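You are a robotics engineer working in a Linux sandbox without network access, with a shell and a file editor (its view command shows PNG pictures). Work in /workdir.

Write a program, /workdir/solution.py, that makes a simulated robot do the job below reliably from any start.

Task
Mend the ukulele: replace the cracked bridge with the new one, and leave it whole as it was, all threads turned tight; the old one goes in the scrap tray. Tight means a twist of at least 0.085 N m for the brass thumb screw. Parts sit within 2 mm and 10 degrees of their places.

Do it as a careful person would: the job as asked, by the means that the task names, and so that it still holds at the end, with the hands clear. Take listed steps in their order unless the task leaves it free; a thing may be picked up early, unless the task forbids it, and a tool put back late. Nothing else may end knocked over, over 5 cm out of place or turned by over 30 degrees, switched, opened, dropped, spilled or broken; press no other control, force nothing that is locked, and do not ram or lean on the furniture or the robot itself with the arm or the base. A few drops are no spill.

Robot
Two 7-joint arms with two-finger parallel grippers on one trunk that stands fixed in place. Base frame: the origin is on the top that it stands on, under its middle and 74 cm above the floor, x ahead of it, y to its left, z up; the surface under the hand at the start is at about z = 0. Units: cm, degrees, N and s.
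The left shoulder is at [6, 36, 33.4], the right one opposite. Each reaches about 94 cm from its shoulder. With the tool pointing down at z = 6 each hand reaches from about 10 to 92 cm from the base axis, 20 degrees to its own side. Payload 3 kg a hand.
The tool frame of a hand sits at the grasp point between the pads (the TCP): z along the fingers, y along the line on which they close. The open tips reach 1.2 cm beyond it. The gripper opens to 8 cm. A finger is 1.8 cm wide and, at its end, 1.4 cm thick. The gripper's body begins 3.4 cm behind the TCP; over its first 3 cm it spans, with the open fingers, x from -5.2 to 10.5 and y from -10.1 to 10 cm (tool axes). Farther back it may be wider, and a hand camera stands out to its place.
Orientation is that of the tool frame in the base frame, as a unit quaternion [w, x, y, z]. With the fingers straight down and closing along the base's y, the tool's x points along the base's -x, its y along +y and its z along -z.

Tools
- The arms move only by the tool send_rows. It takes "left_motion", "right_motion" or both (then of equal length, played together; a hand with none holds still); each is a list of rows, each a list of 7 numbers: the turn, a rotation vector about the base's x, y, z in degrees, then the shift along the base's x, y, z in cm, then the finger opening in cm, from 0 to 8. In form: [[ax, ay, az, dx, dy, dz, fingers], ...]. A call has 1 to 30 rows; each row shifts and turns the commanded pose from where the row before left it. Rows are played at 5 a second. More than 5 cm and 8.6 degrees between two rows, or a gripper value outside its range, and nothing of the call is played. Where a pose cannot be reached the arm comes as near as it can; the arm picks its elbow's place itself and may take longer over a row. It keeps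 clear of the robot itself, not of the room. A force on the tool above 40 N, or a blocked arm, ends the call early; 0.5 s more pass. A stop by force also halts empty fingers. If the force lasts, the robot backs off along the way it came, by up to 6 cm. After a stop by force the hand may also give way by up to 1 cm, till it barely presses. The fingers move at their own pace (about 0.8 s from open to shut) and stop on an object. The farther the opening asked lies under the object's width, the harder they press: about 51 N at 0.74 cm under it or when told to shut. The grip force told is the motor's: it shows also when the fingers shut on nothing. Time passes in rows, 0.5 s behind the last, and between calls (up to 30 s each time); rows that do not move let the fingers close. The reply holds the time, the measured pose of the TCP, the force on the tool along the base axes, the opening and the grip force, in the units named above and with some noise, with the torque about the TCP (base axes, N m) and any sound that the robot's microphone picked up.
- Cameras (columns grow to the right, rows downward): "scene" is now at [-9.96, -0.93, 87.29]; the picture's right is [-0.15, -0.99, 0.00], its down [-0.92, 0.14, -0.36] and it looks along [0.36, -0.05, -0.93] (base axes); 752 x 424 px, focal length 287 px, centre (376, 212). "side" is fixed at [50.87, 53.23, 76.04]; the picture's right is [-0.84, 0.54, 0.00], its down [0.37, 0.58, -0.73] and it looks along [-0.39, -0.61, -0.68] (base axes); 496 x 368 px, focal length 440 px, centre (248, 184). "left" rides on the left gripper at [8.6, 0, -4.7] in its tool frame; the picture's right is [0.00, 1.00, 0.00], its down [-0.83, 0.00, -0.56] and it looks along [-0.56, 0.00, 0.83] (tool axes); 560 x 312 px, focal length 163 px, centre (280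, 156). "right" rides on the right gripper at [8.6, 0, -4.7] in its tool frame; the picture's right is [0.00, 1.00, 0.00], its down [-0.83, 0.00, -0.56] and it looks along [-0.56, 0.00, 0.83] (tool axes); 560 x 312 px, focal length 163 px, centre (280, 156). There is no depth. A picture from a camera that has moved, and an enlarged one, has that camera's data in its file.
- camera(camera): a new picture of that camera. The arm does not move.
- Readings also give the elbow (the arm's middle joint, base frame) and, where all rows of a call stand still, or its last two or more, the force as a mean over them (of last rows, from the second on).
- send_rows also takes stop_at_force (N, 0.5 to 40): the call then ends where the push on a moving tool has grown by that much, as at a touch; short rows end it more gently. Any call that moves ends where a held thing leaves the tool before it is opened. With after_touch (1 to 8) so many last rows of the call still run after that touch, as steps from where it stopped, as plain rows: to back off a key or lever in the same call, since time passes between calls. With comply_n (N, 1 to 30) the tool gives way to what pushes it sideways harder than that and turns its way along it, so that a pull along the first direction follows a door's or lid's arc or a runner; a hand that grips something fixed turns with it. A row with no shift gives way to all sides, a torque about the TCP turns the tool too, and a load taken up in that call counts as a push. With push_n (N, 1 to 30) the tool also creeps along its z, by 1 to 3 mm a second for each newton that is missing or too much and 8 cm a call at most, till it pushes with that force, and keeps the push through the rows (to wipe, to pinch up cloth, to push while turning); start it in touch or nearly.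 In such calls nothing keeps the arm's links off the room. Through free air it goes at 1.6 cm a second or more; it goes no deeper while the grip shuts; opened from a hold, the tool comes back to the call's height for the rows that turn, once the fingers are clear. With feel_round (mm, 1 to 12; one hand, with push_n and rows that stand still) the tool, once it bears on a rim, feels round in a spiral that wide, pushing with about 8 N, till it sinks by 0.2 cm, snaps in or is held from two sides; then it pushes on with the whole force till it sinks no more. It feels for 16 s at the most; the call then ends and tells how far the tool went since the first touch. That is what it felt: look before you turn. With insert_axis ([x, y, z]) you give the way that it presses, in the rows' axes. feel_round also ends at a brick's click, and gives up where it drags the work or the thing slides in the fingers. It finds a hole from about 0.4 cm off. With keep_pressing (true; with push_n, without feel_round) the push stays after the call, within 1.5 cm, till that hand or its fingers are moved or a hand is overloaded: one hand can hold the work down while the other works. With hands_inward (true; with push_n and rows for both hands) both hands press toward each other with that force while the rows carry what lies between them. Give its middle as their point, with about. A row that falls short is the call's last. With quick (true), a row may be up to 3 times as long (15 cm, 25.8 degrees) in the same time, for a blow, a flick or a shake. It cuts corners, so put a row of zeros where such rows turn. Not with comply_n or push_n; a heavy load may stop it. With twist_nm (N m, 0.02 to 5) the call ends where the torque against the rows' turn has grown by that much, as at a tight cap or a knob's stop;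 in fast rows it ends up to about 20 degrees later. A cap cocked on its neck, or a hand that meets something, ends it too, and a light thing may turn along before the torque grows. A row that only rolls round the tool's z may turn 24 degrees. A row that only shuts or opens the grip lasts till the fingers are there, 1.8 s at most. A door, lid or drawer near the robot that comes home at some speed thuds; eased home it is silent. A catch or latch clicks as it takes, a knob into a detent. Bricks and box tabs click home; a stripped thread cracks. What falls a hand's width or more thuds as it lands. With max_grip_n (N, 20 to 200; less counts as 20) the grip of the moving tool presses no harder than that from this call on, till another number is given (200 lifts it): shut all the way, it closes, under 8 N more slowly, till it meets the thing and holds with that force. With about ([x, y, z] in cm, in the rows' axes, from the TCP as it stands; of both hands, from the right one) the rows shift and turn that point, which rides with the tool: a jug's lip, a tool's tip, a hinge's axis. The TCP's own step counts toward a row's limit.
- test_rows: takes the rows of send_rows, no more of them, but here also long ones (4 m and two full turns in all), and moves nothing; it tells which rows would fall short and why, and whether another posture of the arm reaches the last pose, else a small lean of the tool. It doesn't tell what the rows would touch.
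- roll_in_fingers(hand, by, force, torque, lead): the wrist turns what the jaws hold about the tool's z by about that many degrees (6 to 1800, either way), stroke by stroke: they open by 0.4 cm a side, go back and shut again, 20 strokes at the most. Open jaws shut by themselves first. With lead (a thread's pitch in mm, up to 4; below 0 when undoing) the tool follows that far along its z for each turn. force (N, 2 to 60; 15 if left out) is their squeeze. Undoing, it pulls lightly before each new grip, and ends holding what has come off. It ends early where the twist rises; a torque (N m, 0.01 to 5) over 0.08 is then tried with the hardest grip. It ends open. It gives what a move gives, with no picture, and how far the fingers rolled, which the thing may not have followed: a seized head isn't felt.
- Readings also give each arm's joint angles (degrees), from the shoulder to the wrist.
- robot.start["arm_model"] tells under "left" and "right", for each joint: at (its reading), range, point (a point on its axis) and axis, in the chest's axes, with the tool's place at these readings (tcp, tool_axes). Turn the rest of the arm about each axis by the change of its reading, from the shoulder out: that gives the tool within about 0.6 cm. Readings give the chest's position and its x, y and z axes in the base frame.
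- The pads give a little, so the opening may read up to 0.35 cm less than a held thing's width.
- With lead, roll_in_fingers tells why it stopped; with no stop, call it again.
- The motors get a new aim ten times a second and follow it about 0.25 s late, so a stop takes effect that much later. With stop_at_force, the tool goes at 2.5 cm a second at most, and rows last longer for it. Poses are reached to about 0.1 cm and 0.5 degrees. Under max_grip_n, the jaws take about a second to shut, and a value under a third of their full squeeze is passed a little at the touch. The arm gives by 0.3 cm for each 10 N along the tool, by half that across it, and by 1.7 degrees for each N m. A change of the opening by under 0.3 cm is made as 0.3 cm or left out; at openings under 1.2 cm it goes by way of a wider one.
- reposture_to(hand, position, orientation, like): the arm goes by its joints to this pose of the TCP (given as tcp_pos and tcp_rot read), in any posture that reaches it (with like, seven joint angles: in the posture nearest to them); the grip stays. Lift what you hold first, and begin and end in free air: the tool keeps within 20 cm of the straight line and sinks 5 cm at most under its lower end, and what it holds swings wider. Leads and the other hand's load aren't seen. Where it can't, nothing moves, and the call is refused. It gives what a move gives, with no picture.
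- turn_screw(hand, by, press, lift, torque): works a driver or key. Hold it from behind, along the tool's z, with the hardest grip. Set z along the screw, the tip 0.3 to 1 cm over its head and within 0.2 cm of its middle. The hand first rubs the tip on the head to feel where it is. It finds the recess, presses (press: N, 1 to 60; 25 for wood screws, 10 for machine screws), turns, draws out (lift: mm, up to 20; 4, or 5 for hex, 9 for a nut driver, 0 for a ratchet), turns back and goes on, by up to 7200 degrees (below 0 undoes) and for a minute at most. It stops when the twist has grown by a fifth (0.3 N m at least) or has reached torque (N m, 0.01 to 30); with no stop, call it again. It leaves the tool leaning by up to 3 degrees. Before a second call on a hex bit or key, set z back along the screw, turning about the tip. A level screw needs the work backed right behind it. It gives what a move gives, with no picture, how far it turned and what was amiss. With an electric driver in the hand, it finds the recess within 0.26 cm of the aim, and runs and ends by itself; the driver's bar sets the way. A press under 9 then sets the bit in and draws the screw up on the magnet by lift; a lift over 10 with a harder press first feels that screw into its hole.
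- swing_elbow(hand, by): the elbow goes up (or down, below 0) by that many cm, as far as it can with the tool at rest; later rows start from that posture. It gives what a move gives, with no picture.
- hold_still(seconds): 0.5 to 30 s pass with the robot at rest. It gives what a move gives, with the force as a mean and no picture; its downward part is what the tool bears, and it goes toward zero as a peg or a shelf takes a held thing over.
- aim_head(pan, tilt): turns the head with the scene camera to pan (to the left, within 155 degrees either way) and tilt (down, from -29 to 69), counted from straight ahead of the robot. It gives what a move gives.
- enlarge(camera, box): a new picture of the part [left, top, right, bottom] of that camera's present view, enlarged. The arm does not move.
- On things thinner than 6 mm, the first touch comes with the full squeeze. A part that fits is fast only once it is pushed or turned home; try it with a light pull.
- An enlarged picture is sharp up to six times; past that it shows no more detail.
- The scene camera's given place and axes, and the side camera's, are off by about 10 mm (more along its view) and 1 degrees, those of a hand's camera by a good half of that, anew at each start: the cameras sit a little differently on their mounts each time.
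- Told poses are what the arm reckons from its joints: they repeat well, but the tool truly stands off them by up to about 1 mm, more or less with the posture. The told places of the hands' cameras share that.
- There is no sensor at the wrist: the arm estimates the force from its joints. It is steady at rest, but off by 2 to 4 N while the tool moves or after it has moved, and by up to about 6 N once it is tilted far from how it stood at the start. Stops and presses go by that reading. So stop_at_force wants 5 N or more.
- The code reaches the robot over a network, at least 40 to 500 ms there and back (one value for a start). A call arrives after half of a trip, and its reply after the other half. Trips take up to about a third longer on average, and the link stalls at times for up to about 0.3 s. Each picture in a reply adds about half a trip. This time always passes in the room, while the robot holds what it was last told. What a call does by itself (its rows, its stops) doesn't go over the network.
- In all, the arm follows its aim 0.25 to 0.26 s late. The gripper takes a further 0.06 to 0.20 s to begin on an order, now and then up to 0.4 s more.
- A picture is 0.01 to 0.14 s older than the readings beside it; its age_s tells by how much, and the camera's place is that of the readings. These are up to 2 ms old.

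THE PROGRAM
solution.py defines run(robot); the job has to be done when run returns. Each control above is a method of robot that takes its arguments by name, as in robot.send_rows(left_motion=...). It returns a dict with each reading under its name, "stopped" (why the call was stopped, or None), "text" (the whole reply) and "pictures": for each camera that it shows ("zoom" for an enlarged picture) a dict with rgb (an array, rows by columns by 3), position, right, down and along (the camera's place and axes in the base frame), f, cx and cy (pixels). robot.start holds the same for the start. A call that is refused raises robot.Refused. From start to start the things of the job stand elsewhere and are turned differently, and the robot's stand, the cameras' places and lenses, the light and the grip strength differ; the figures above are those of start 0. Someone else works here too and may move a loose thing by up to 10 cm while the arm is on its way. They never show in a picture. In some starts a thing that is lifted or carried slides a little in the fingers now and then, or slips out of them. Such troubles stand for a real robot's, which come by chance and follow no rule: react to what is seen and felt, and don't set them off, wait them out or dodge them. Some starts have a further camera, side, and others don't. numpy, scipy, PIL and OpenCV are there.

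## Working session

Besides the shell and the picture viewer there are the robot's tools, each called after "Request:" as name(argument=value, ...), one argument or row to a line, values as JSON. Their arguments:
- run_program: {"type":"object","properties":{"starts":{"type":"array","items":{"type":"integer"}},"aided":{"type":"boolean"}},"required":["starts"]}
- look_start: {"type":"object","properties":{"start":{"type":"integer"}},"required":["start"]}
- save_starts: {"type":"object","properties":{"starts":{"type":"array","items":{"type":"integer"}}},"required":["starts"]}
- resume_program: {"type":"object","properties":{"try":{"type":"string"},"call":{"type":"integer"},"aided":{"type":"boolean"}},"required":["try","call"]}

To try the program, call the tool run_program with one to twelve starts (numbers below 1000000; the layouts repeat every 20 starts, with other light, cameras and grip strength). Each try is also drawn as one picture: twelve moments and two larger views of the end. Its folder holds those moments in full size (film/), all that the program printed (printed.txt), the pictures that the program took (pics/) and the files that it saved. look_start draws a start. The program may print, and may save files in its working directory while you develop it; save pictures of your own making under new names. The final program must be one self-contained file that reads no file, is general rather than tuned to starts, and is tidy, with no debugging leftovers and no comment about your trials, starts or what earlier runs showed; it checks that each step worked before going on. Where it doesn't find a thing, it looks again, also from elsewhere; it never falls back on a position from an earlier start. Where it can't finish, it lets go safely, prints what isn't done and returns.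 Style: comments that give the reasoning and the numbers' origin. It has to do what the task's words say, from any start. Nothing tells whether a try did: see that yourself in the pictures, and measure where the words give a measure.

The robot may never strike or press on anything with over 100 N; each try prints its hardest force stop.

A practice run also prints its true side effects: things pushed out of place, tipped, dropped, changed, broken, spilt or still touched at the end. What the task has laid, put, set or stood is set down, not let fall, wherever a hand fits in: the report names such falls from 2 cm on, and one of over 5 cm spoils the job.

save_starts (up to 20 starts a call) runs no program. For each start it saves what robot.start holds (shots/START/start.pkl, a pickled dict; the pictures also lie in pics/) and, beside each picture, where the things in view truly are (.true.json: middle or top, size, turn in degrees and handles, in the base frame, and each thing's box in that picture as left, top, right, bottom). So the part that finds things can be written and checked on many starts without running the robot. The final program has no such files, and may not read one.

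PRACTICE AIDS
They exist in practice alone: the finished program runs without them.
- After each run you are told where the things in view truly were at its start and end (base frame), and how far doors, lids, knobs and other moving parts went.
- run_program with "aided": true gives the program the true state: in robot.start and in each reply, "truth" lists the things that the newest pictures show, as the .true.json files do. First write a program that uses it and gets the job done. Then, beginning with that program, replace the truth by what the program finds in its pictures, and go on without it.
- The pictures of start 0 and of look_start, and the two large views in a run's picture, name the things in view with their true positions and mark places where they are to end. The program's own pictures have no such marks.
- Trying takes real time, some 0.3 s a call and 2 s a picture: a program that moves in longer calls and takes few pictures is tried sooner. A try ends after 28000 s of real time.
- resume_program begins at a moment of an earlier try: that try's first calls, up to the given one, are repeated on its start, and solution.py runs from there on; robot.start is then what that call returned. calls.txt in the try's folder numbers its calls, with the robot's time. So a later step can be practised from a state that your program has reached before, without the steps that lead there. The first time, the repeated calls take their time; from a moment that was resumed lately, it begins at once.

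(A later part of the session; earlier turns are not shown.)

```bash
cd /workdir && cat src/b_vision.py; cat dev/hooks.py dev/lg.sh dev/sum.sh dev/resume.sh dev/build.sh
```

```text
# ----------------------------------------------------------------------------------------- shapes
# An edge is an array of rows (point, direction).

def ring(r, z, x=0.0, y=0.0, n=40, arc=(0, 360)):
    a = np.radians(arc[0] + (np.arange(n) + 0.5) / n * (arc[1] - arc[0]))
    return np.c_[x + r * np.cos(a), y + r * np.sin(a), np.full(n, z), -np.sin(a), np.cos(a), 0 * a]


def line(a, b, spacing):
    a, b = np.array(a, float), np.array(b, float)
    length = np.linalg.norm(b - a)
    n = max(1, round(length / spacing))
    points = a + np.outer((np.arange(n) + 0.5) / n, b - a)
    return np.c_[points, np.tile((b - a) / length, (n, 1))]


def frame(hx, hy, z, spacing, corner=0.0):
    """A level rectangle, without its rounded corners."""
    return np.vstack([line((s * hx, corner - hy, z), (s * hx, hy - corner, z), spacing) for s in (1, -1)]
                     + [line((corner - hx, s * hy, z), (hx - corner, s * hy, z), spacing) for s in (1, -1)])


def grid(xs, ys, zs):
    return np.array(np.meshgrid(xs, ys, zs), float).reshape(3, -1).T


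def in_box(points, low, high):
    return np.all((points > low) & (points < high), axis=-1)


class Shape:
    """A part's edges in its own frame, with the drums (r, z0, z1) and boxes that can hide them.

    Fine edges lie under a millimetre apart and count in close-ups only.
    """

    def __init__(self, edges, radius, drums=(), boxes=(), fine=(), silhouette=False, tolerance=0.03):
        self.edges, self.fine, self.tolerance = np.vstack(edges), fine, tolerance
        self.radius, self.drums, self.boxes = radius, drums, boxes
        # Where along a ray to look for matter. A silhouette's edges have none behind them either.
        self.probes = np.outer((1, -1) if silhouette else 1, np.geomspace(0.08, 8, 24)).ravel()

    def outline(self, view, pose):
        """The edges that the camera would see with the part at this pose."""
        eye = pose.inv().apply(view.eye)
        edges = [self.edges, *(self.fine if view.scale(pose.p) > 30 else ())]
        for r, z0, z1 in self.drums:
            if np.hypot(*eye[:2]) > 0.4 * abs(eye[2]):      # seen from above, a drum has no flanks
                for s in (1, -1):
                    a = np.arctan2(eye[1], eye[0]) + s * np.arccos(min(1, r / np.hypot(*eye[:2])))
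                    foot = r * np.array([np.cos(a), np.sin(a)])
                    edges.append(line(at(foot, z0), at(foot, z1), 0.06 + 0.08 * r))
        edges = np.vstack(edges)
        rays = eye - edges[:, :3]
        rays /= np.linalg.norm(rays, axis=1, keepdims=True)
        way = edges[:, None, :3] + rays[:, None] * self.probes[:, None]
        hidden = view.in_fingers(pose.apply(way))
        for r, z0, z1 in self.drums:
            hidden |= (np.hypot(way[..., 0], way[..., 1]) < r) & (way[..., 2] > z0) & (way[..., 2] < z1)
        for low, high in self.boxes:
            hidden |= in_box(way, low, high)
        return edges[~hidden.any(axis=1)]


# Heights above the bench.
DECK_Z, PLATE_Z, RING_Z, SEAT_Z, STAND_Z = 6.1, 6.3, 5.3, 5.0, 1.6
TRAY_RIM_Z, TRAY_FLOOR_Z = 2.2, 0.4
PLATE_DEPTH = 0.8       # from the plate's top face to its foot
EAR = 7.3               # from the plate's middle to either screw
STAND_HOLE = 2.0        # from the stand's middle to either hole
SHANK = 1.1             # a screw's length under its head

# Cover plate: origin in the middle of its top face, ears along y, strap along x.
PLATE_HOLES = [(r * np.sin(a), s * r * np.cos(a)) for s in (1, -1)
               for r, angles in ((5.2, np.arange(-60, 61, 15)), (4.0, np.arange(-45, 46, 22.5)))
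               for a in np.radians(angles)]
PLATE_RIM = ([ring(6.8, 0, n=30, arc=(a - 78, a + 78)) for a in (0, 180)]
             + [ring(1.0, 0, y=s * EAR, n=6, arc=(0, s * 180)) for s in (1, -1)])
PLATE = Shape(PLATE_RIM + [ring(0.3, 0, x, y, n=8) for x, y in PLATE_HOLES], 8.3,
              boxes=[((-3.4, -1.1, 0), (3.4, 1.1, 1.4))])
DISC = Shape([ring(6.8, 0, n=60)], 6.8)      # the plate at any yaw
# The open ukulele: origin where the plate's would be. Well, thread holes and the bridge's ring.
WELL = Shape([ring(5.97, DECK_Z - PLATE_Z), ring(2.4, RING_Z - PLATE_Z), ring(2.06, RING_Z - PLATE_Z)]
             + [ring(0.25, DECK_Z - PLATE_Z, y=s * EAR, n=16) for s in (1, -1)], 7.6)
# One ear with the nearest of the plate's holes: origin in the screw's hole, y outward.
EAR_HOLE = Shape([ring(0.3, 0), ring(1.0, 0, n=20, arc=(0, 180))]
                 + [ring(0.3, 0, x, y - EAR, n=16) for x, y in PLATE_HOLES if y > 5], 2.5)
# Thumb screw: origin under the head. HEAD is what shows of it in a hole.
HEAD_EDGES, HEAD_DRUMS = [ring(0.6, 1.0), ring(0.7, 0.9), ring(0.7, 0)], [(0.7, 0, 0.9), (0.66, 0.9, 1.0)]
HEAD = Shape(HEAD_EDGES, 1.2, HEAD_DRUMS)
SCREW = Shape(HEAD_EDGES + [ring(0.195, -1.025, n=24)], 1.2, HEAD_DRUMS + [(0.195, -1.0, 0)])
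# Bridge: origin under the disc, saddle along x. The saddle's corners are rounded; its top has four grooves.
GROOVES = (-1.43, -0.48, 0.48, 1.43)
BRIDGE = Shape([ring(2, 0), ring(2, 0.42), frame(1.8, 0.21, 0.42, 0.25), frame(1.81, 0.25, 1.54, 0.2, corner=0.05)]
               + [line((x, y, 0.42), (x, y, 1.54), 0.4) for x in (-1.81, 1.81) for y in (-0.25, 0.25)],
               2.4, drums=[(2, 0, 0.42)], boxes=[((-1.78, -0.21, 0.42), (1.78, 0.21, 1.54))],
               fine=[frame(0.045, 0.26, 1.57, 0.13) + (x, 0, 0, 0, 0, 0) for x in GROOVES])
# Screw stand and scrap tray: origin on the bench, long side along y.
STAND = Shape([frame(1.6, 3.5, STAND_Z, 0.4)]
              + [ring(0.29, STAND_Z, y=s * STAND_HOLE, n=12) for s in (1, -1)], 4)
HOLE = Shape([ring(0.29, 0)], 1)
TRAY = Shape([frame(3.83, 4.83, z, 0.4, corner=0.8) for z in (0, TRAY_RIM_Z)], 6.5,
             boxes=[((-3.83, -4.83, 0), (3.83, 4.83, TRAY_RIM_Z))], silhouette=True, tolerance=0.2)
# A leaflet stands like a tent: origin in the middle of its front foot, x toward its back.
LEAFLET = Shape([line((0, -21, 0), (0, 21, 0), 1.2)]
                + [line((0, y, 0), (7.3, y, 20), 1.2) for y in (21, -21)], 25, tolerance=0.6)


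# ----------------------------------------------------------------------------------------- seeing

Match = namedtuple("Match", "pose support points pixels normals")
# How far a fit may move a part in x, y, z and about them.
LYING, LEVEL, FREE = (1, 1, 0, 0, 0, 10), (1, 1, 2, 0, 0, 10), (1, 1, 1, 10, 10, 10)
FAINT = 0.07            # a step of 7 % in brightness counts as half an edge; grain and noise are less


def sample(image, pixels):
    pixels = np.asarray(pixels, np.float32) - 0.5
    return cv2.remap(image, pixels[..., 0], pixels[..., 1], cv2.INTER_LINEAR)


class View:
    """A picture with its camera; error corrects the told camera (shift and turn in its own axes)."""

    def __init__(self, picture, error, tool=None, opening=0.0):
        self.picture, self.tool, self.opening = picture, tool, opening
        told = np.array([picture[k] for k in ("right", "down", "along")], float).T
        self.eye = np.array(picture["position"], float) + told @ error[:3]
        self.axes = told @ turn(error[3:]).as_matrix()
        self.f, self.centre = picture["f"], np.array([picture["cx"], picture["cy"]])
        self.rgb = np.asarray(picture["rgb"])
        self._edges = {}

    def project(self, points):
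        d = (points - self.eye) @ self.axes
        return self.centre + self.f * d[..., :2] / np.maximum(d[..., 2:], 0.5)

    def lift(self, pixels, z):
        """Where the rays through these pixels meet the height z."""
        rays = (np.asarray(pixels) - self.centre) / self.f @ self.axes[:, :2].T + self.axes[:, 2]
        return self.eye + rays * (z - self.eye[2]) / rays[..., 2:]

    def scale(self, point):
        """Pixels per cm at this point."""
        return self.f / max((point - self.eye) @ self.axes[:, 2], 3)

    def shows(self, points, margin=2):
        return in_box(self.project(points), margin, np.array(self.rgb.shape[1::-1]) - margin)

    def redness(self):
        """The same view with only pure red showing; woods are yellowish and drop out."""
        r, g, b = np.moveaxis(self.rgb + 8.0, -1, 0)
        red = np.clip(((r - g) / (r + g) - (g - b) / (g + b) - 0.12) * 800, 0, 160).astype(np.uint8)
        view = copy.copy(self)
        view.rgb, view._edges = np.dstack([red + 60] * 3), {}
        return view

    def colour(self, points):
        return np.median(sample(self.rgb, self.project(points)[None])[0], axis=0) + 1.0

    def in_fingers(self, points):
        if self.tool is None:
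            return np.zeros(points.shape[:-1], bool)
        x, y, z = np.moveaxis(self.tool.inv().apply(points), -1, 0)
        out = np.abs(y) - self.opening / 2
        return (np.abs(x) < 1) & (z < 1.25) & (out > -0.03) & (out < 1.5 + 0.7 * np.maximum(0, -1 - z))

    def edges(self, blur):
        """Per pixel, from the colours' gradients g: gx^2 - gy^2, 2 gx gy, and the squared contrast
        that these are held against. That grows with the brightness, so shadows weaken no edge.
        """
        if blur not in self._edges:
            image = cv2.GaussianBlur(self.rgb.astype(np.float32), (0, 0), blur)
            gy, gx = (2.5 * blur * g for g in np.gradient(image, axis=(0, 1)))    # reads a step's height
            xx, xy, yy = ((a * b).mean(axis=2) for a, b in ((gx, gx), (gx, gy), (gy, gy)))
            self._edges[blur] = np.dstack([xx - yy, 2 * xy, xx + yy + (FAINT * (image.mean(axis=2) + 15)) ** 2])
        return self._edges[blur]

    def trace(self, shape, pose):
        """A shape's visible edge points, their pixels and the edge's normals in the picture."""
        edges = shape.outline(self, pose)
        pixels = self.project(pose.apply(edges[:, :3]))
        along = self.project(pose.apply(edges[:, :3] + 0.01 * edges[:, 3:])) - pixels
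        along /= np.linalg.norm(along, axis=1, keepdims=True) + 1e-12
        return edges[:, :3], pixels, along[:, ::-1] * (1, -1)

    def across(self, pixels, normals, blur):
        """Squared contrast across the normals less that along the edge, and what it is held against."""
        e = sample(self.edges(blur), pixels)
        nx, ny = normals.T
        return e[..., 0] * (nx * nx - ny * ny) + e[..., 1] * 2 * nx * ny, e[..., 2] + 0.01

    def sweep(self, shape, guess, radius, step, twists, plane=(X, Y)):
        """Try a grid of poses; the best of each patch of the grid, the best of all first."""
        blur = max(1.0, round(step * self.scale(guess.p)) / 2)
        plane = np.array(plane)
        half = min(7, int(np.ceil(radius / step)))
        patch = np.mgrid[-half:half + 1, -half:half + 1].reshape(2, -1).T * step @ plane
        pitch = (2 * half + 1) * step
        n = int(radius / pitch + 0.5)
        found = []
        for shift in np.mgrid[-n:n + 1, -n:n + 1].reshape(2, -1).T * pitch @ plane:
            if np.linalg.norm(shift) > radius + pitch or not self.shows(guess.p + shift):
                continue
            for twist in twists:
                pose = guess.moved(shift, twist)
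                points, _, normals = self.trace(shape, pose)
                if len(points) >= 12:
                    across, total = self.across(self.project(pose.apply(points) + patch[:, None]), normals, blur)
                    score = (across / total).sum(axis=1) / (len(points) + 10)
                    found.append((score.max(), pose.moved(patch[score.argmax()])))
        return [pose for _, pose in sorted(found, key=lambda f: -f[0])]

    def fit(self, shape, guess, freedom, reach):
        """Pull a shape onto the edges within reach of it.

        freedom is how far the pose may be off in x, y, z and about them. The match's support is
        the share of the outline that ends up lying on an edge.
        """
        freedom, change = np.array(freedom, float), np.zeros(6)
        scale = self.scale(guess.p)
        close = max(1.2, shape.tolerance * scale)
        for width in np.geomspace(max(reach * scale, 2.5 * close), 2 * close, 5):
            pose = guess.moved(*np.split(change * freedom, 2))
            points, pixels, normals = self.trace(shape, pose)
            if len(points) < 12:
                return Match(pose, 0.0, points, pixels, normals)
            steps = np.linspace(-width, width, 41)
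            across, total = self.across(pixels + steps[:, None, None] * normals, normals, 1.0)
            best = (across * np.exp(-3 * (steps[:, None] / width) ** 2)).argmax(axis=0)
            each = np.arange(len(points))
            weight = np.clip(across / total, 0, 1)[best, each] * self.shows(pose.apply(points), width + 2)
            for _ in range(8):      # the window favours near edges but must not shift them
                best = np.clip(best, 1, 39)
                best = best + np.argmax([across[best + k, each] for k in (-1, 0, 1)], axis=0) - 1
            offset = steps[best]
            slope = np.stack([((self.project(pose.moved(d[:3], d[3:]).apply(points)) - pixels) * normals).sum(axis=1)
                              for d in np.diag(freedom * 1e-3)], axis=1) * 1e3
            miss = offset
            for _ in range(4):
                w = weight / (1 + (miss / (0.5 * width)) ** 2) ** 2
                move = np.linalg.solve(slope.T * w @ slope + np.eye(6), slope.T * w @ offset - change)
                miss = offset - slope @ move
            change += move
        good = (np.abs(miss) < close) & (weight > 0.35)
        return Match(guess.moved(*np.split(change * freedom, 2)), good.sum() / (len(good) + 5),
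                     points[good], (pixels + offset[:, None] * normals)[good], normals[good])

    def best(self, shape, guess, radius, step, twists, freedom, plane=(X, Y)):
        """The best match near a guess."""
        poses = self.sweep(shape, guess, radius, step, twists, plane)[:4] or [guess]
        return max((self.fit(shape, pose, freedom, 1.5 * step) for pose in poses), key=lambda m: m.support)


def thread_offset(view, ear):
    """How far the thread lies off the middle of an ear's hole; the plate has 2 mm of play.

    Through the ear, the thread shows as a dark disc. This tries which disc explains the darkness best.
    """
    spots = grid(*[np.arange(-0.26, 0.27, 0.02)] * 2, 0)
    spots = spots[np.linalg.norm(spots, axis=1) < 0.26]
    pixels = view.project(ear + spots)
    darkness = -np.log(sample(view.rgb, pixels[None])[0].mean(axis=1) + 5)
    below, offsets = view.lift(pixels, DECK_Z) - at(ear, DECK_Z), 1.2 * spots
    inside = np.clip(np.minimum(0.25 - np.linalg.norm(below - offsets[:, None], axis=2),
                                0.3 - np.linalg.norm(below, axis=1)), -0.02, 0.02)
    inside -= inside.mean(axis=1, keepdims=True)
    return offsets[np.argmax(inside @ darkness / (np.linalg.norm(inside, axis=1) + 1e-6))]


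def yaws(limit, step):
    return [a * Z for a in np.arange(-limit, limit + step / 2, step)]




# ======== development hooks (never in the final file)
import pickle as _pk, time as _time
np.set_printoptions(precision=2,suppress=True,linewidth=250)
_S=dict(n=0,truth=[],t=0,calls=0)
def _log(*a): print(f"{_S['t']:.0f}#{_S['calls']}",*a,file=open('log.txt','a'))
def _ps(p): return f"{p.p} y{p.yaw:.1f} t{p.tilt:.1f}"
def _name(shape): return [k for k,v in globals().items() if v is shape][0]
class _Robot:
    def __init__(s,r): s._r=r;s.start=r.start;s.Refused=r.Refused
    def __getattr__(s,k):
        def f(**a):
            try: r=getattr(s._r,k)(**a)
            except s.Refused as e: _log('  ! REFUSED',k,e);raise
            _S['calls']+=1;_S['t']=r.get('time',_S['t'])
            if r.get('pictures'): _S['truth']=r.get('truth') or []
            ex=[l for l in r['text'].split('\n') if 'sound' in l.lower() or 'stopped' in l or 'short' in l]
            if k=='test_rows' and 'every row' not in r['text']: _log('   short:',r['text'][22:150])
            elif ex:
                h='left' if 'left_motion' in a or a.get('hand')=='left' else 'right'
                _log('  !',k,[e[:110] for e in ex],r.get(h+'_tcp_pos'),r.get(h+'_contact_force'),r.get(h+'_grip_width'))
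            return r
        return f
_best=View.best
def _best2(v,shape,guess,radius,step,twists,freedom,*a,**k):
    m=_best(v,shape,guess,radius,step,twists,freedom,*a,**k);_S['n']+=1;tag=f"m{_S['n']:03d}_{_name(shape)}"
    key={'PLATE':'cover','BRIDGE':'bridge','HEAD':'thumb','SCREW':'thumb','TRAY':'tray'}.get(_name(shape),'???')
    T=[(t['centre'],t.get('yaw'),t.get('tilt')) for t in _S['truth'] if key in t['name'] and 'centre' in t and gap(t['centre'],guess.p)<3]
    _log('   ',tag,'r',radius,'free' if freedom[3] else 'lev' if freedom[2] else 'ly',m and f"{_ps(m.pose)} s{m.support:.2f}",*T)
    if not hasattr(v,'_file'):
        v._file=tag;cv2.imwrite(tag+'.png',v.rgb[...,::-1])
    _pk.dump(dict(file=v._file,picture={k:x for k,x in v.picture.items() if k!='rgb'},eye=v.eye,axes=v.axes,tool=v.tool and (v.tool.p,v.tool.R.as_quat()),opening=v.opening,shape=_name(shape),guess=(guess.p,guess.R.as_quat()),args=(radius,step,twists,freedom,*a),kw=k,pose=m and (m.pose.p,m.pose.R.as_quat()),support=m and m.support,truth=_S['truth']),open(tag+'.pkl','wb'))
    return m
View.best=_best2
def _wrap(cls,name,fmt=None):
    f=getattr(cls,name)
    def g(s,*a,**k):
        if fmt is None: _log('==',name,*[getattr(x,'name',x) for x in a if isinstance(x,(int,Part,Arm))],f'cpu{_time.process_time():.0f}')
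        r=f(s,*a,**k)
        if fmt: _log('  ',name,fmt(s,a,r))
        return r
    setattr(cls,name,g)
for _n in 'survey pick'.split(): _wrap(Job,_n)
_wrap(Job,'calibrate',lambda s,a,r:(a[0].camera_error,_ps(s.ukulele)))
_wrap(Job,'find_leaflets',lambda s,a,r:([_ps(p*level((9.65,0,0))) for p in s.leaflets],[(t['centre'][:2],t['yaw']) for t in _S['truth'] if 'leaflet' in t['name']]))
_wrap(Job,'approach',lambda s,a,r:(r,s.arm.name,s.arm.pose.p,s.arm.angles(s.arm.pose).round(0),np.round(s.arm.readings[s.arm.name+'_joint angles']).astype(int).tolist()))
_wrap(Job,'set_down',lambda s,a,r:(round(r,2),_ps(s.arm.pose*s.arm.load.held)))
_wrap(Job,'line_up',lambda s,a,r:((s.arm.pose*s.arm.load.held).p-a[0].p))
_wrap(Job,'measure_load',lambda s,a,r:(s.arm.load.held.p,(s.arm.load.held.R*s.arm.load.grip.pose.R).as_rotvec(degrees=True)))
_wrap(Job,'screw_height',lambda s,a,r:round(r,3))
_wrap(Job,'resting_places',lambda s,a,r:(len(r),[_ps(p) for p in r[:3]]))
_wrap(Arm,'shut',lambda s,a,r:(s.pose.p,s.width,s.readings[s.name+'_gripper_force']))
_ov=Job.overviews
def _ov2(s):
    for w,v in _ov(s):
        _S['n']+=1;_pk.dump(dict(wide=w.picture,view=v.picture,error=s.head_error,truth=_S['truth']),open(f"o{_S['n']:03d}.pkl",'wb'));yield w,v
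Job.overviews=_ov2
import base64 as _b64, zlib as _zl
_RESUME=None
def _state(j):
    pk=lambda p:p and (p.p,p.R.as_quat())
    parts=[j.plate,j.new,j.old,j.stand,j.tray,j.screws[1],j.screws[-1]]
    return dict(rests=[pk(p) for p in j.rests[:40]],parts=[pk(p.pose) for p in parts],uke=pk(j.ukulele),leaf=[pk(p) for p in j.leaflets],head=j.head_error,err=[j.left.camera_error,j.right.camera_error],arm=j.arm and j.arm.name,
      first=[pk(j.left.first_pose),pk(j.right.first_pose)],model=j.robot.start['arm_model'],rd={k:v for k,v in j.left.readings.items() if k not in('pictures','truth','text','arm_model')},
      pics={h:dict({k:v for k,v in j.robot.start['pictures'][h].items()},rgb=np.zeros((312,560,3),np.uint8)) for h in('left','right')})
_att=Job.attempt
def _att2(j,name,step):
    global _RESUME
    if _RESUME:
        st=_pk.loads(_zl.decompress(_b64.b64decode(_RESUME)))
        if st['name']!=name: return True
        _RESUME=None;up=lambda x:x and Pose(np.array(x[0]),Rotation.from_quat(x[1]))
        for p,x in zip([j.plate,j.new,j.old,j.stand,j.tray,j.screws[1],j.screws[-1]],st['parts']): p.pose=up(x)
        j.ukulele=up(st['uke']);j.leaflets=[up(x) for x in st['leaf']];j.head_error=st['head'];j.arm=st['arm'] and getattr(j,st['arm'])
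        for a,e,f in zip((j.left,j.right),st['err'],st['first']): a.camera_error=e;a.first_pose=up(f)
        _S['calls']=st['calls'];j.rests=[up(x) for x in st.get('rests',[])] or [j.plate.pose]
    _log('#### STEP',name)
    open(f"state{_S['calls']}.txt",'wb').write(_b64.b64encode(_zl.compress(_pk.dumps(dict(_state(j),name=name,calls=_S['calls'])))))
    def step2():
        try: step()
        except Exception as e:
            import traceback
            _log('XXXX',repr(e),[f.name for f in traceback.extract_tb(e.__traceback__) if f.name not in('g','f','step2','<lambda>')]);raise
    return _att(j,name,step2)
Job.attempt=_att2
_wrap(Job,'bears_twist',lambda s,a,r:r)
_wrap(Job,'find')
_to=thread_offset
def thread_offset(*a):
    r=_to(*a);_log('   thread',r);return r
_run=run
def run(robot):
    r=_Robot(robot)
    if _RESUME:
        st=_pk.loads(_zl.decompress(_b64.b64decode(_RESUME)));r.start={**st['rd'],**robot.start,'pictures':st['pics'],'arm_model':st['model']}
    _run(r)
#!/bin/bash
# lg.sh RUN FROMPATTERN [lines]: a run's log, shortened
sed -n "/$2/,\$p" /workdir/runs/$1/log.txt | sed -E 's/np.float64//g; s/array//g; s/the force on the tool changed by as much as was asked[^]]*/touch/; s/stopped in //; s/ +/ /g; s/the arm would //; s/reaches the last pose from here//' | head -${3:-60} | cut -c1-170
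#!/bin/bash
date; for r in /workdir/runs/$1*; do echo "${r##*/} $(grep STEP $r/log.txt | tail -1) picks $(grep -c '== pick' $r/log.txt) surveys $(grep -c '== survey' $r/log.txt) setdowns $(grep -c set_down $r/log.txt) short $(grep -c short: $r/log.txt)"; grep -E "XXXX|passed its limit|[sS]ound" $r/log.txt | cut -c1-200 | head -5; done
#!/bin/bash
# resume.sh RUNDIR CALL [extra.py]: dev build that restores the program's state saved at that call
cd /workdir; dev/build.sh $3; echo "_RESUME='$(cat runs/$1/state$2.txt)'" >> solution.py
#!/bin/bash
# build.sh [final]: concatenates src/ into solution.py (with the logging hooks unless "final")
cd /workdir; cat src/[a-y]_*.py > solution.py
[ "$1" = final ] || cat dev/hooks.py $1 >> solution.py
python3 -c "import solution"; rm -rf __pycache__; wc -l solution.py; date
```

```bash
cd /workdir && ls; ls -d tries/* runs/* 2>/dev/null | tail -15; dev/lg.sh 025_start69 "STEP put the cover plate on" 110
```

```text
dev
pics
runs
shots
solution.py
src
start0
runs/023_start66
runs/023_start67
runs/024_start55
runs/025_start62
runs/025_start63
runs/025_start64
runs/025_start65
runs/025_start69
runs/025_start75
runs/025_start76
runs/025_start77
runs/025_start78
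runs/025_start79
runs/025_start86
runs/025_start87
512#215 #### STEP put the cover plate on
514#216 == pick cover plate cpu94
518#218 approach (0, 'right', ([11.15, 16.36, 7.22]), ([115., -0., 0., 0.]), [63, 25, 20, 131, -18, 27, -18])
518#219 m082_PLATE r 1.5 ly [ 9.6 18.47 0.8 ] y-65.2 t0.0 s0.92
521#222 approach (0, 'right', ([ 9.6 , 18.47, 7.31]), ([115., -0., -0., 0.]), [66, 27, 19, 127, -18, 29, -16])
521#223 m083_PLATE r 1.5 ly [ 7.31 21.83 0.8 ] y-62.2 t0.0 s0.83
526#226 approach (0, 'right', ([ 8.36, 19.87, 7.45]), ([118., 13., 7., 0.]), [61, 28, 23, 133, -11, 10, -27])
526#227 m084_PLATE r 1.5 ly [ 7.29 21.84 0.8 ] y-62.2 t0.0 s0.95 ([7.2, 21.9, 1.1], -152.0, 0)
529#229 m085_PLATE r 0.4 ly [ 7.24 21.85 0.8 ] y-62.3 t0.0 s0.90 ([7.2, 21.9, 1.1], -152.0, 0)
533#231 shut (([ 8.28, 19.88, 2.47]), 2.17, 38.5)
537#233 approach (0, 'right', ([29.26, -2.26, 11.45]), ([180., -0., 15., 0.]), [0, 9, 51, 148, 8, 36, -136])
537#234 m086_PLATE r 1.0 free [27.27 -2.24 10.7 ] y-0.1 t15.3 s0.93 ([27.7, -2.3, 8.6], -91.0, 30)
537#234 measure_load (([-1.72, -0.02, 1.24]), ([-0.16, 15.63, 0.13]))
540#236 ! send_rows ['row 4 (right hand): touch] [29.58, -2.25, 10.22] [-0.1, 0.2, -0.6] 2.17
542#237 ! send_rows ['row 6 (right hand): touch] [29.36, -2.19, 8.71] [-0.8, 1.0, -1.0] 2.17
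543#238 ! send_rows ['row 3 (right hand): touch] [29.4, -2.17, 8.66] [0.1, 0.8, 2.1] 2.17
544#239 ! send_rows ['row 2 (right hand): touch] [29.4, -2.17, 8.66] [-0.3, 0.0, 2.5] 2.17
544#239 line_up [0.28 0.07 2.16]
546#240 ! send_rows ['row 3 (right hand): touch] [29.29, -2.18, 8.58] [-0.4, 0.3, -0.3] 2.17
546#240 set_down ((2.08), '[27.18 -2.17 8.39] y0.1 t0.2')
548#241 ! send_rows ['row 10 (right hand): touch] [29.28, -2.24, 8.24] [-0.8, 0.1, 0.1] 2.17
550#242 ! send_rows ['row 3 (right hand): touch] [29.29, -2.24, 8.24] [-0.8, 0.4, -0.8] 2.17
550#242 set_down ((1.74), '[27.18 -2.23 8.04] y0.2 t0.6')
551#244 m087_PLATE r 1.0 free [27.34 -2.1 9.41] y-0.1 t0.5 s0.79 ([26.7, -2.3, 8.1], -89.0, 0)
551#244 measure_load (([-1.49, -0.2 , 1.24]), ([-0.74, 15.87, 0.73]))
553#245 ! send_rows ['row 5 (right hand): touch] [29.09, -2.27, 8.51] [-0.6, 1.2, -1.2] 2.17
554#246 ! send_rows ['row 2 (right hand): touch] [29.12, -2.26, 8.49] [-0.1, 1.6, 0.2] 2.17
555#247 ! send_rows ['row 3 (right hand): touch] [29.12, -2.26, 8.48] [0.1, 1.3, 0.6] 2.17
556#248 ! send_rows ['row 2 (right hand): touch] [29.11, -2.27, 8.52] [-0.3, 0.7, 0.4] 2.17
556#248 line_up [0.19 0.14 1.93]
557#249 ! send_rows ['row 3 (right hand): touch] [29.14, -2.27, 8.51] [-0.5, 0.5, 1.3] 2.17
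557#249 set_down ((1.91), '[27.22 -2.08 8.22] y0.2 t0.4')
560#250 ! send_rows ['row 8 (right hand): touch] [29.12, -2.27, 8.47] [0.3, 1.1, 1.3] 2.17
561#251 ! send_rows ['row 3 (right hand): touch] [29.11, -2.27, 8.47] [-0.1, 0.5, 1.0] 2.17
561#251 set_down ((1.87), '[27.2 -2.08 8.16] y0.1 t0.5')
562#253 m088_PLATE r 1.0 free [26.31 -2.14 9.68] y0.1 t0.6 s0.81 ([26.5, -2.3, 8.5], -89.0, 3)
562#253 measure_load (([-2.23, -0.17, 1.64]), ([-1.01, 16. , 0.78]))
564#254 ! send_rows ['row 5 (right hand): touch] [29.41, -2.32, 8.71] [-0.7, 0.7, 0.6] 2.19
565#255 ! send_rows ['row 2 (right hand): touch] [29.47, -2.27, 8.64] [-1.1, 0.8, 2.0] 2.19
566#256 ! send_rows ['row 2 (right hand): touch] [29.49, -2.27, 8.61] [-0.4, 0.9, 2.0] 2.19
567#257 ! send_rows ['row 2 (right hand): touch] [29.51, -2.27, 8.64] [-0.3, 0.5, -0.2] 2.19
567#257 line_up [-0.26 0.11 2.08]
569#258 ! send_rows ['row 4 (right hand): touch] [29.54, -2.27, 8.67] [-0.7, 0.3, 1.0] 2.19
569#258 set_down ((2.11), '[26.78 -2.12 8.41] y0.1 t0.1')
571#259 ! send_rows ['row 8 (right hand): touch] [29.69, -2.24, 8.59] [-1.2, 0.5, 1.8] 2.19
572#260 ! send_rows ['row 3 (right hand): touch] [29.69, -2.23, 8.59] [-0.7, -0.3, 2.0] 2.19
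572#260 set_down ((2.03), '[26.93 -2.1 8.33] y0.6 t0.5')
573#262 m089_PLATE r 1.0 free [25.94 -2.51 9.61] y0.7 t0.7 s0.77 ([27.0, -2.3, 8.6], -89.0, 4)
573#262 measure_load (([-2.96, 0.17, 2.29]), ([-0.79, 16.72, 0.62]))
576#263 ! send_rows ['row 5 (right hand): touch] [30.37, -2.12, 8.91] [-0.3, 1.5, 0.2] 2.17
577#264 ! send_rows ['row 2 (right hand): touch] [30.38, -2.15, 8.77] [-0.7, 0.8, 1.6] 2.17
578#265 ! send_rows ['row 2 (right hand): touch] [30.35, -2.15, 8.77] [-0.5, 1.0, 0.2] 2.17
579#266 ! send_rows ['row 2 (right hand): touch] [30.34, -2.12, 8.77] [-0.3, 0.2, 0.2] 2.17
579#266 line_up [-0.39 -0.1 2.06]
580#267 ! send_rows ['row 3 (right hand): touch] [30.35, -2.13, 8.77] [-0.2, 0.0, 0.3] 2.17
580#267 set_down ((2.07), '[26.63 -2.33 8.36] y0.2 t0.1')
583#268 ! send_rows ['row 7 (right hand): touch] [30.71, -1.93, 8.76] [-0.6, 1.1, 1.8] 2.17
584#269 ! send_rows ['row 3 (right hand): touch] [30.7, -1.94, 8.76] [-1.2, 1.0, 0.6] 2.17
584#269 set_down ((2.06), '[26.98 -2.14 8.35] y0.2 t0.1')
594#273 XXXX Failed('the right hand cannot get to [13. 13. 1.]') ['put_on_plate', 'rest_plate', 'approach']
597#276 approach (None, 'right', ([32.01, -2.74, 44.25]), ([52., 0., 0., -0.]), [49, -25, 2, 128, 1, 77, -1])
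601#279 XXXX Failed('the right hand cannot get to [13. 13. 1.]') ['put_on_plate', 'rest_plate', 'approach']
604#282 approach (None, 'right', ([31.95, -2.77, 44.2 ]), ([52., 0., 0., -0.]), [49, -25, 3, 128, 1, 77, -1])
608#285 XXXX Failed('the right hand cannot get to [13. 13. 1.]') ['put_on_plate', 'rest_plate', 'approach']
608#285 #### STEP get the hands clear
611#288 XXXX Failed('the right hand cannot get to [ 9. 19. 1.]') ['stand_back', 'approach']
614#291 XXXX Failed('the right hand cannot get to [ 9. 19. 1.]') ['stand_back', 'approach']
618#294 XXXX Failed('the right hand cannot get to [ 9. 19. 1.]') ['stand_back', 'approach']
```

```bash
cd /workdir && cat dev/m.py dev/v.py; python3 dev/m.py 2 1.0 025_start69:85,86,87,88,89; ls runs/025_start69 | head -30; sed -n 228,246p runs/025_start69/calls.txt | cut -c1-200
```

```text
# m.py [-r] cols scale run:n,n,n ...   draws logged matches (-r: fit again with the present code)
from v import *
a=sys.argv[1:];redo=a[0]=='-r';a=a[redo:];ims=[]
for x in a[2:]:
    run,ns=x.split(':')
    for n in ns.split(','):
        d=meas(run,int(n));v=d['view']
        m=v.best(d['S'],d['guess'],*d['args'],**d['kw']) if redo else d['pose'] and v.fit(d['S'],d['pose'],[0]*6,0)
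        if redo: print(run,n,d['shape'],m and ps(m))
        im=draw(v,[(d['S'],m or d['guess'])],float(a[1])*560/v.rgb.shape[1]);cv2.putText(im,f'{run} {n}',(4,14),0,.45,(255,255,0));ims.append(im)
tile(ims,int(a[0]),'t')
import sys,time; sys.path.insert(0,'/workdir/dev')
from u import *
for f in sorted(glob.glob('/workdir/src/[a-y]_*.py')): exec(compile(open(f).read(),f,'exec'))
np.set_printoptions(precision=3,suppress=True,linewidth=170)
def P(run,n): return pickle.load(open(f'/workdir/runs/{run}/{n}.pkl','rb'))
def draw(view,items,k=1,crop=None):
    im=cv2.resize(view.rgb,None,fx=k,fy=k,interpolation=cv2.INTER_CUBIC);allp=[]
    for shape,m in items:
        pose=m.pose if isinstance(m,Match) else m
        pts,px,_=view.trace(shape,pose);allp.append(px)
        for p,q in zip(pts,px):
            ok=isinstance(m,Match) and len(m.points) and np.linalg.norm(m.points-p,axis=1).min()<.02
            cv2.circle(im,tuple(int(round((x*k-.5)*16)) for x in q),16,(0,255,0) if ok else (255,0,255),-1,cv2.LINE_AA,4)
    if crop:
        c=np.vstack(allp).mean(0)*k;im=cv2.getRectSubPix(im,crop,tuple(map(float,c)))
    return im
def ps(m):
    p=m.pose if isinstance(m,Match) else m
    return f"{p.p} yaw {p.yaw:.1f} tilt {p.tilt:.1f}"+(f" sup {m.support:.2f}" if isinstance(m,Match) else '')
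def mkpose(x): return x and Pose(np.array(x[0]),Rotation.from_quat(x[1]))
def meas(run,n=None):
    f=run if n is None else sorted(glob.glob(f'/workdir/runs/{run}*/m{n:03d}_*.pkl'))[-1]
    d=pickle.load(open(f,'rb'));pic=dict(d['picture'],rgb=cv2.imread(f[:f.rindex('/')+1]+d['file']+'.png')[...,::-1].copy())
    v=View(pic,np.zeros(6),mkpose(d['tool']),d['opening']);v.eye,v.axes=d['eye'],d['axes']
    d.update(view=v,S=globals().get(d['shape']),guess=mkpose(d['guess']),pose=mkpose(d['pose']),f=f);return d
def recal(run,ns,quiet=False):
    shots=[]
    for n in ns:
        d=meas(run,n);v=View(d['view'].picture,np.zeros(6),d['view'].tool,d['opening'])
        m=max((v.best(PLATE,d['guess'].moved(dz*Z),2,.2,yaws(2,2),FREE) for dz in (-1,0,1)),key=lambda m:m.support);shots.append((v.picture,m))
    def misses(x): return np.concatenate([((View(p,x[:6]).project(level(at(x[6:8],6.3),x[8]).apply(m.points))-m.pixels)*m.normals).sum(1) for p,m in shots])
    s=least_squares(misses,np.r_[np.zeros(6),m.pose.p[:2],0],loss='soft_l1',f_scale=.4)
    if not quiet: print(run,s.x,round(s.fun.std(),2),[(round(m.support,2),round(m.pose.p[2],2)) for _,m in shots])
    return s.x[:6]
def remeas(run,n,e):
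    d=meas(run,n);v=d['view'];d['view']=View(v.picture,e,v.tool,v.opening);return d
import base64,zlib
class FakeRobot:
    class Refused(Exception): pass
    def test_rows(s,**k): return dict(text='every row is in reach')
def restore(run,call):
    st=pickle.loads(zlib.decompress(base64.b64decode(open(f'/workdir/runs/{run}/state{call}.txt').read())))
    r=FakeRobot();r.start={**st['rd'],'pictures':st['pics'],'arm_model':st['model']};j=Job(r)
    for p,x in zip(j.parts,st['parts']): p.pose=mkpose(x)
    j.ukulele=mkpose(st['uke']);j.leaflets=[mkpose(x) for x in st['leaf']];j.head_error=st['head'];j.arm=st['arm'] and getattr(j,st['arm']);return j
calls.txt
film
film.png
log.txt
m002_PLATE.pkl
m002_PLATE.png
m003_PLATE.pkl
m003_PLATE.png
m004_PLATE.pkl
m005_PLATE.pkl
m006_PLATE.pkl
m007_PLATE.pkl
m008_PLATE.pkl
m008_PLATE.png
m009_PLATE.pkl
m010_PLATE.pkl
m011_PLATE.pkl
m012_PLATE.pkl
m013_PLATE.pkl
m013_PLATE.png
m014_PLATE.pkl
m015_PLATE.pkl
m016_PLATE.pkl
m017_PLATE.pkl
m018_PLATE.pkl
m018_PLATE.png
m019_PLATE.pkl
m020_PLATE.pkl
m021_PLATE.pkl
m022_PLATE.pkl
228 529.2 s send_rows
229 529.3 s enlarge
230 532.0 s send_rows
231 533.2 s send_rows
232 533.4 s test_rows
233 537.0 s send_rows
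234 537.1 s enlarge
235 539.0 s send_rows
236 540.4 s send_rows
237 542.2 s send_rows
238 543.4 s send_rows
239 544.4 s send_rows
240 545.7 s send_rows
241 548.3 s send_rows
242 549.5 s send_rows
243 550.7 s send_rows
244 550.8 s enlarge
245 552.8 s send_rows
246 553.9 s send_rows
```

View /workdir/pics/t.png

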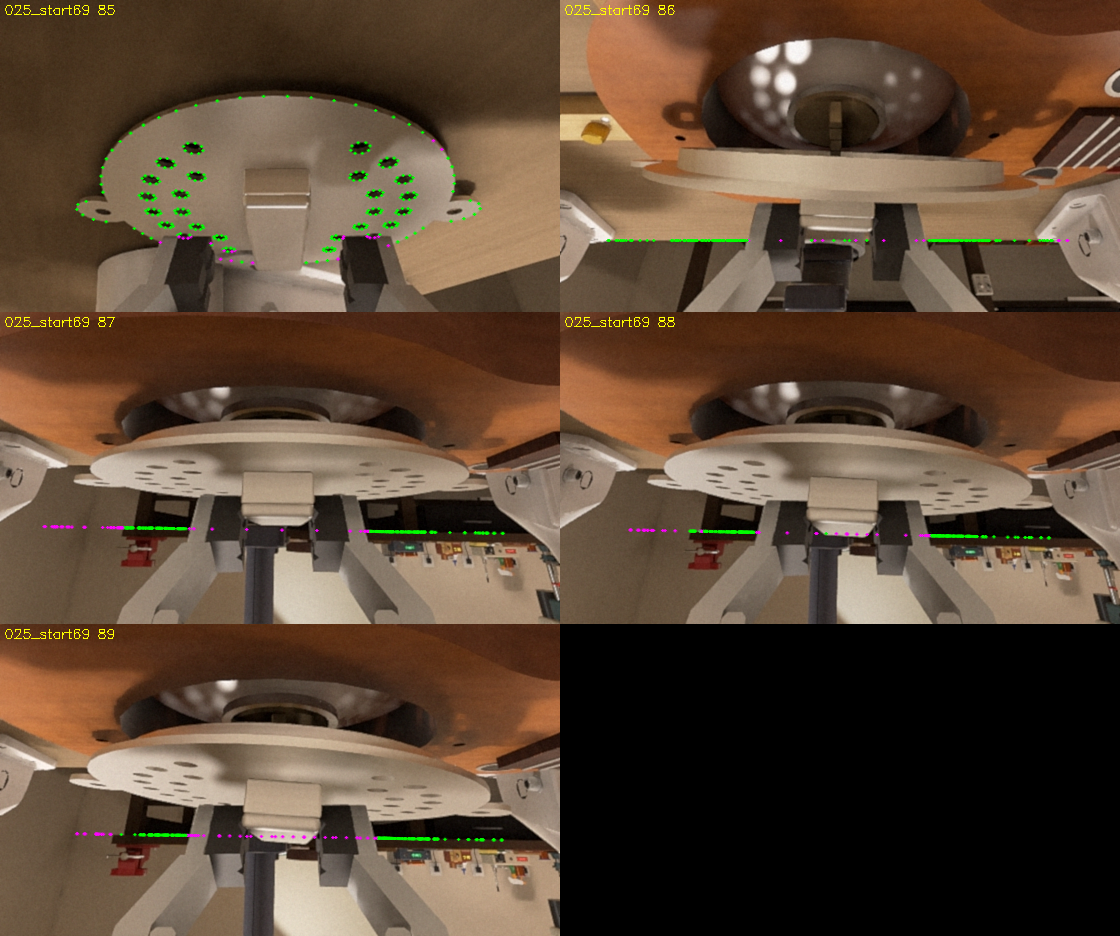

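```bash
cd /workdir && dev/lg.sh 025_start62 "STEP put the neck screw in the stand" 24; echo; grep -n -B22 -A14 "does not get tight" runs/025_start63/log.txt | sed -E 's/np.float64//g; s/array//g; s/ +/ /g' | cut -c1-200
```

```text
324#111 #### STEP put the neck screw in the stand
324#111 == pick thumb screw cpu58
328#113 approach (0, 'right', ([31.85, -9.24, 13.18]), ([90., -0., -0., 0.]), [70, -6, -25, 161, -6, 24, -40])
328#114 m057_HEAD r 1.5 ly [31.96 -9.23 6.79] y9.9 t0.0 s0.90 ([32.0, -9.3, 6.7], 95.0, 0)
331#116 m058_HEAD r 0.4 ly [31.97 -9.25 6.79] y3.8 t0.0 s0.88 ([32.0, -9.3, 6.7], 95.0, 0)
335#118 shut (([32. , -9.22, 8.15]), 1.27, 27.0)
340#121 approach (0, 'right', ([26.07, 14.48, 8.02]), ([90., 0., -0., 0.]), [81, 25, -12, 128, 10, 28, -29])
340#122 m059_STAND r 1.4 ly [25.99 16.41 0. ] y0.0 t0.0 s0.56
342#124 m060_SCREW r 1.0 free [25.95 14.44 3.48] y-0.0 t0.5 s0.77 ([26.0, 14.4, 3.5], 92.0, 0)
342#124 measure_load (([0.08, 0.01, 1.36]), ([ 0.17, -0.16, 0.34]))
342#125 m061_HOLE r 0.5 ly [25.97 14.52 1.6 ] y-0.0 t0.0 s0.89
346#129 line_up [0.07 0. 1.27]
350#130 set_down ((0.01), '[26.07 14.53 1.61] y-0.7 t0.1')
351#131 ! send_rows ['row 1 (right hand): the force on the tool passed its limit at 40 N (the readings are from after the'] [26.08, 14.6, 2.85] [-1.4, -1.7, 2.6] 2.17
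353#133 m062_HEAD r 0.6 ly [26.07 14.63 1.6 ] y-0.1 t0.0 s0.83 ([26.1, 14.6, 1.6], 91.0, 0)
353#133 #### STEP take off the cover plate
353#133 == survey new bridge scrap tray cpu59
363#141 find_leaflets (['[ 60.45 -18.29 0. ] y-7.9 t0.0', '[63.67 49.18 0. ] y-0.4 t0.0'], [])
363#142 m064_BRIDGE r 1.0 ly [43.03 21.09 0. ] y2.5 t0.0 s0.69 ([42.8, 21.3, 0.8], 93.0, 0)
363#143 m065_TRAY r 1.0 ly [ 23.96 -25.58 0. ] y-0.4 t0.0 s0.93
363#144 resting_places (283, ['[15.99 17.41 0.8 ] y-65.0 t0.0', '[15.99 18.41 0.8 ] y-65.0 t0.0', '[15.99 19.41 0.8 ] y-65.0 t0.0'])
363#144 == pick cover plate cpu88
402#147 approach (0, 'right', ([31.98, -2.06, 12.71]), ([180., -0., 0., -0.]), [64, 3, -12, 151, 1, 26, -128])
402#148 m066_PLATE r 1.5 ly [31.94 -1.93 6.3 ] y0.0 t0.0 s0.97 ([31.9, -2.0, 6.6], -90.0, 0)

214-837#324 bears_twist False
215-839#326 shut (([22.1 , 10.08, 7.68]), 1.26, 41.6)
216-840#327 ! send_rows ['stopped in row 3 (right hand): the torque grew by the amount asked; the commanded pose is now the measured one'] [22.08, 10.09, 7.68] [0.6, 0.0, 0.5] 1.26
217-842#328 bears_twist False
218-844#330 shut (([22.1 , 10.08, 7.77]), 1.23, 42.1)
219-845#331 ! send_rows ['stopped in row 2 (right hand): the torque grew by the amount asked; the commanded pose is now the measured one'] [22.1, 10.1, 7.77] [1.2, 1.7, -0.4] 1.23
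220-847#332 bears_twist True
221-850#334 m101_HEAD r 0.8 lev [22.1 10.11 6.33] y-0.0 t0.0 s0.81 ([22.1, 10.1, 6.2], 46.0, 0)
222-850#334 screw_height 0.029
223-850#334 #### STEP tighten the neck screw
224-853#336 approach (0, 'right', ([21.82, -4.56, 10.01]), ([20., 0., -0., -0.]), [28, -2, 36, 165, 3, 16, 41])
225-854#338 m102_HEAD r 0.8 lev [21.9 -4.52 6.51] y-0.0 t0.0 s0.87 ([21.9, -4.5, 6.4], 46.0, 0)
226-854#338 screw_height 0.21
227-912#350 shut (([21.9 , -4.52, 7.67]), 1.25, 42.0)
228-915#352 bears_twist False
229-917#354 shut (([21.91, -4.5 , 7.68]), 1.25, 42.0)
230-919#355 ! send_rows ['stopped in row 4 (right hand): the torque grew by the amount asked; the commanded pose is now the measured one'] [21.9, -4.48, 7.67] [1.0, 1.0, -0.3] 1.23
231-921#356 bears_twist False
232-923#358 shut (([21.91, -4.49, 7.79]), 1.25, 42.2)
233-926#360 bears_twist False
234-929#362 m103_HEAD r 0.8 lev [21.92 -4.52 6.32] y-0.0 t0.0 s0.87 ([21.9, -4.5, 6.2], 39.0, 0)
235-929#362 screw_height 0.02
236:929#362 XXXX Failed('a thumb screw does not get tight') ['tighten']
237-932#364 approach (0, 'right', ([21.87, -4.43, 9.98]), ([20., -0., 0., 0.]), [37, -1, 27, 164, 2, 17, 42])
238-933#366 m104_HEAD r 0.8 lev [21.92 -4.5 6.32] y-0.0 t0.0 s0.86 ([21.9, -4.5, 6.2], 39.0, 0)
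239-933#366 screw_height 0.024
240-968#376 shut (([21.92, -4.55, 7.75]), 1.25, 41.5)
241-971#378 bears_twist False
242-974#380 shut (([21.91, -4.51, 7.74]), 1.26, 42.3)
243-975#381 ! send_rows ['stopped in row 2 (right hand): the torque grew by the amount asked; the commanded pose is now the measured one'] [21.91, -4.51, 7.74] [2.5, 1.7, 0.9] 1.26
244-976#382 bears_twist True
245-979#384 m105_HEAD r 0.8 lev [21.92 -4.52 6.28] y-0.0 t0.0 s0.89 ([21.9, -4.5, 6.2], 38.0, 0)
246-979#384 screw_height -0.015
247-979#384 #### STEP get the hands clear
```

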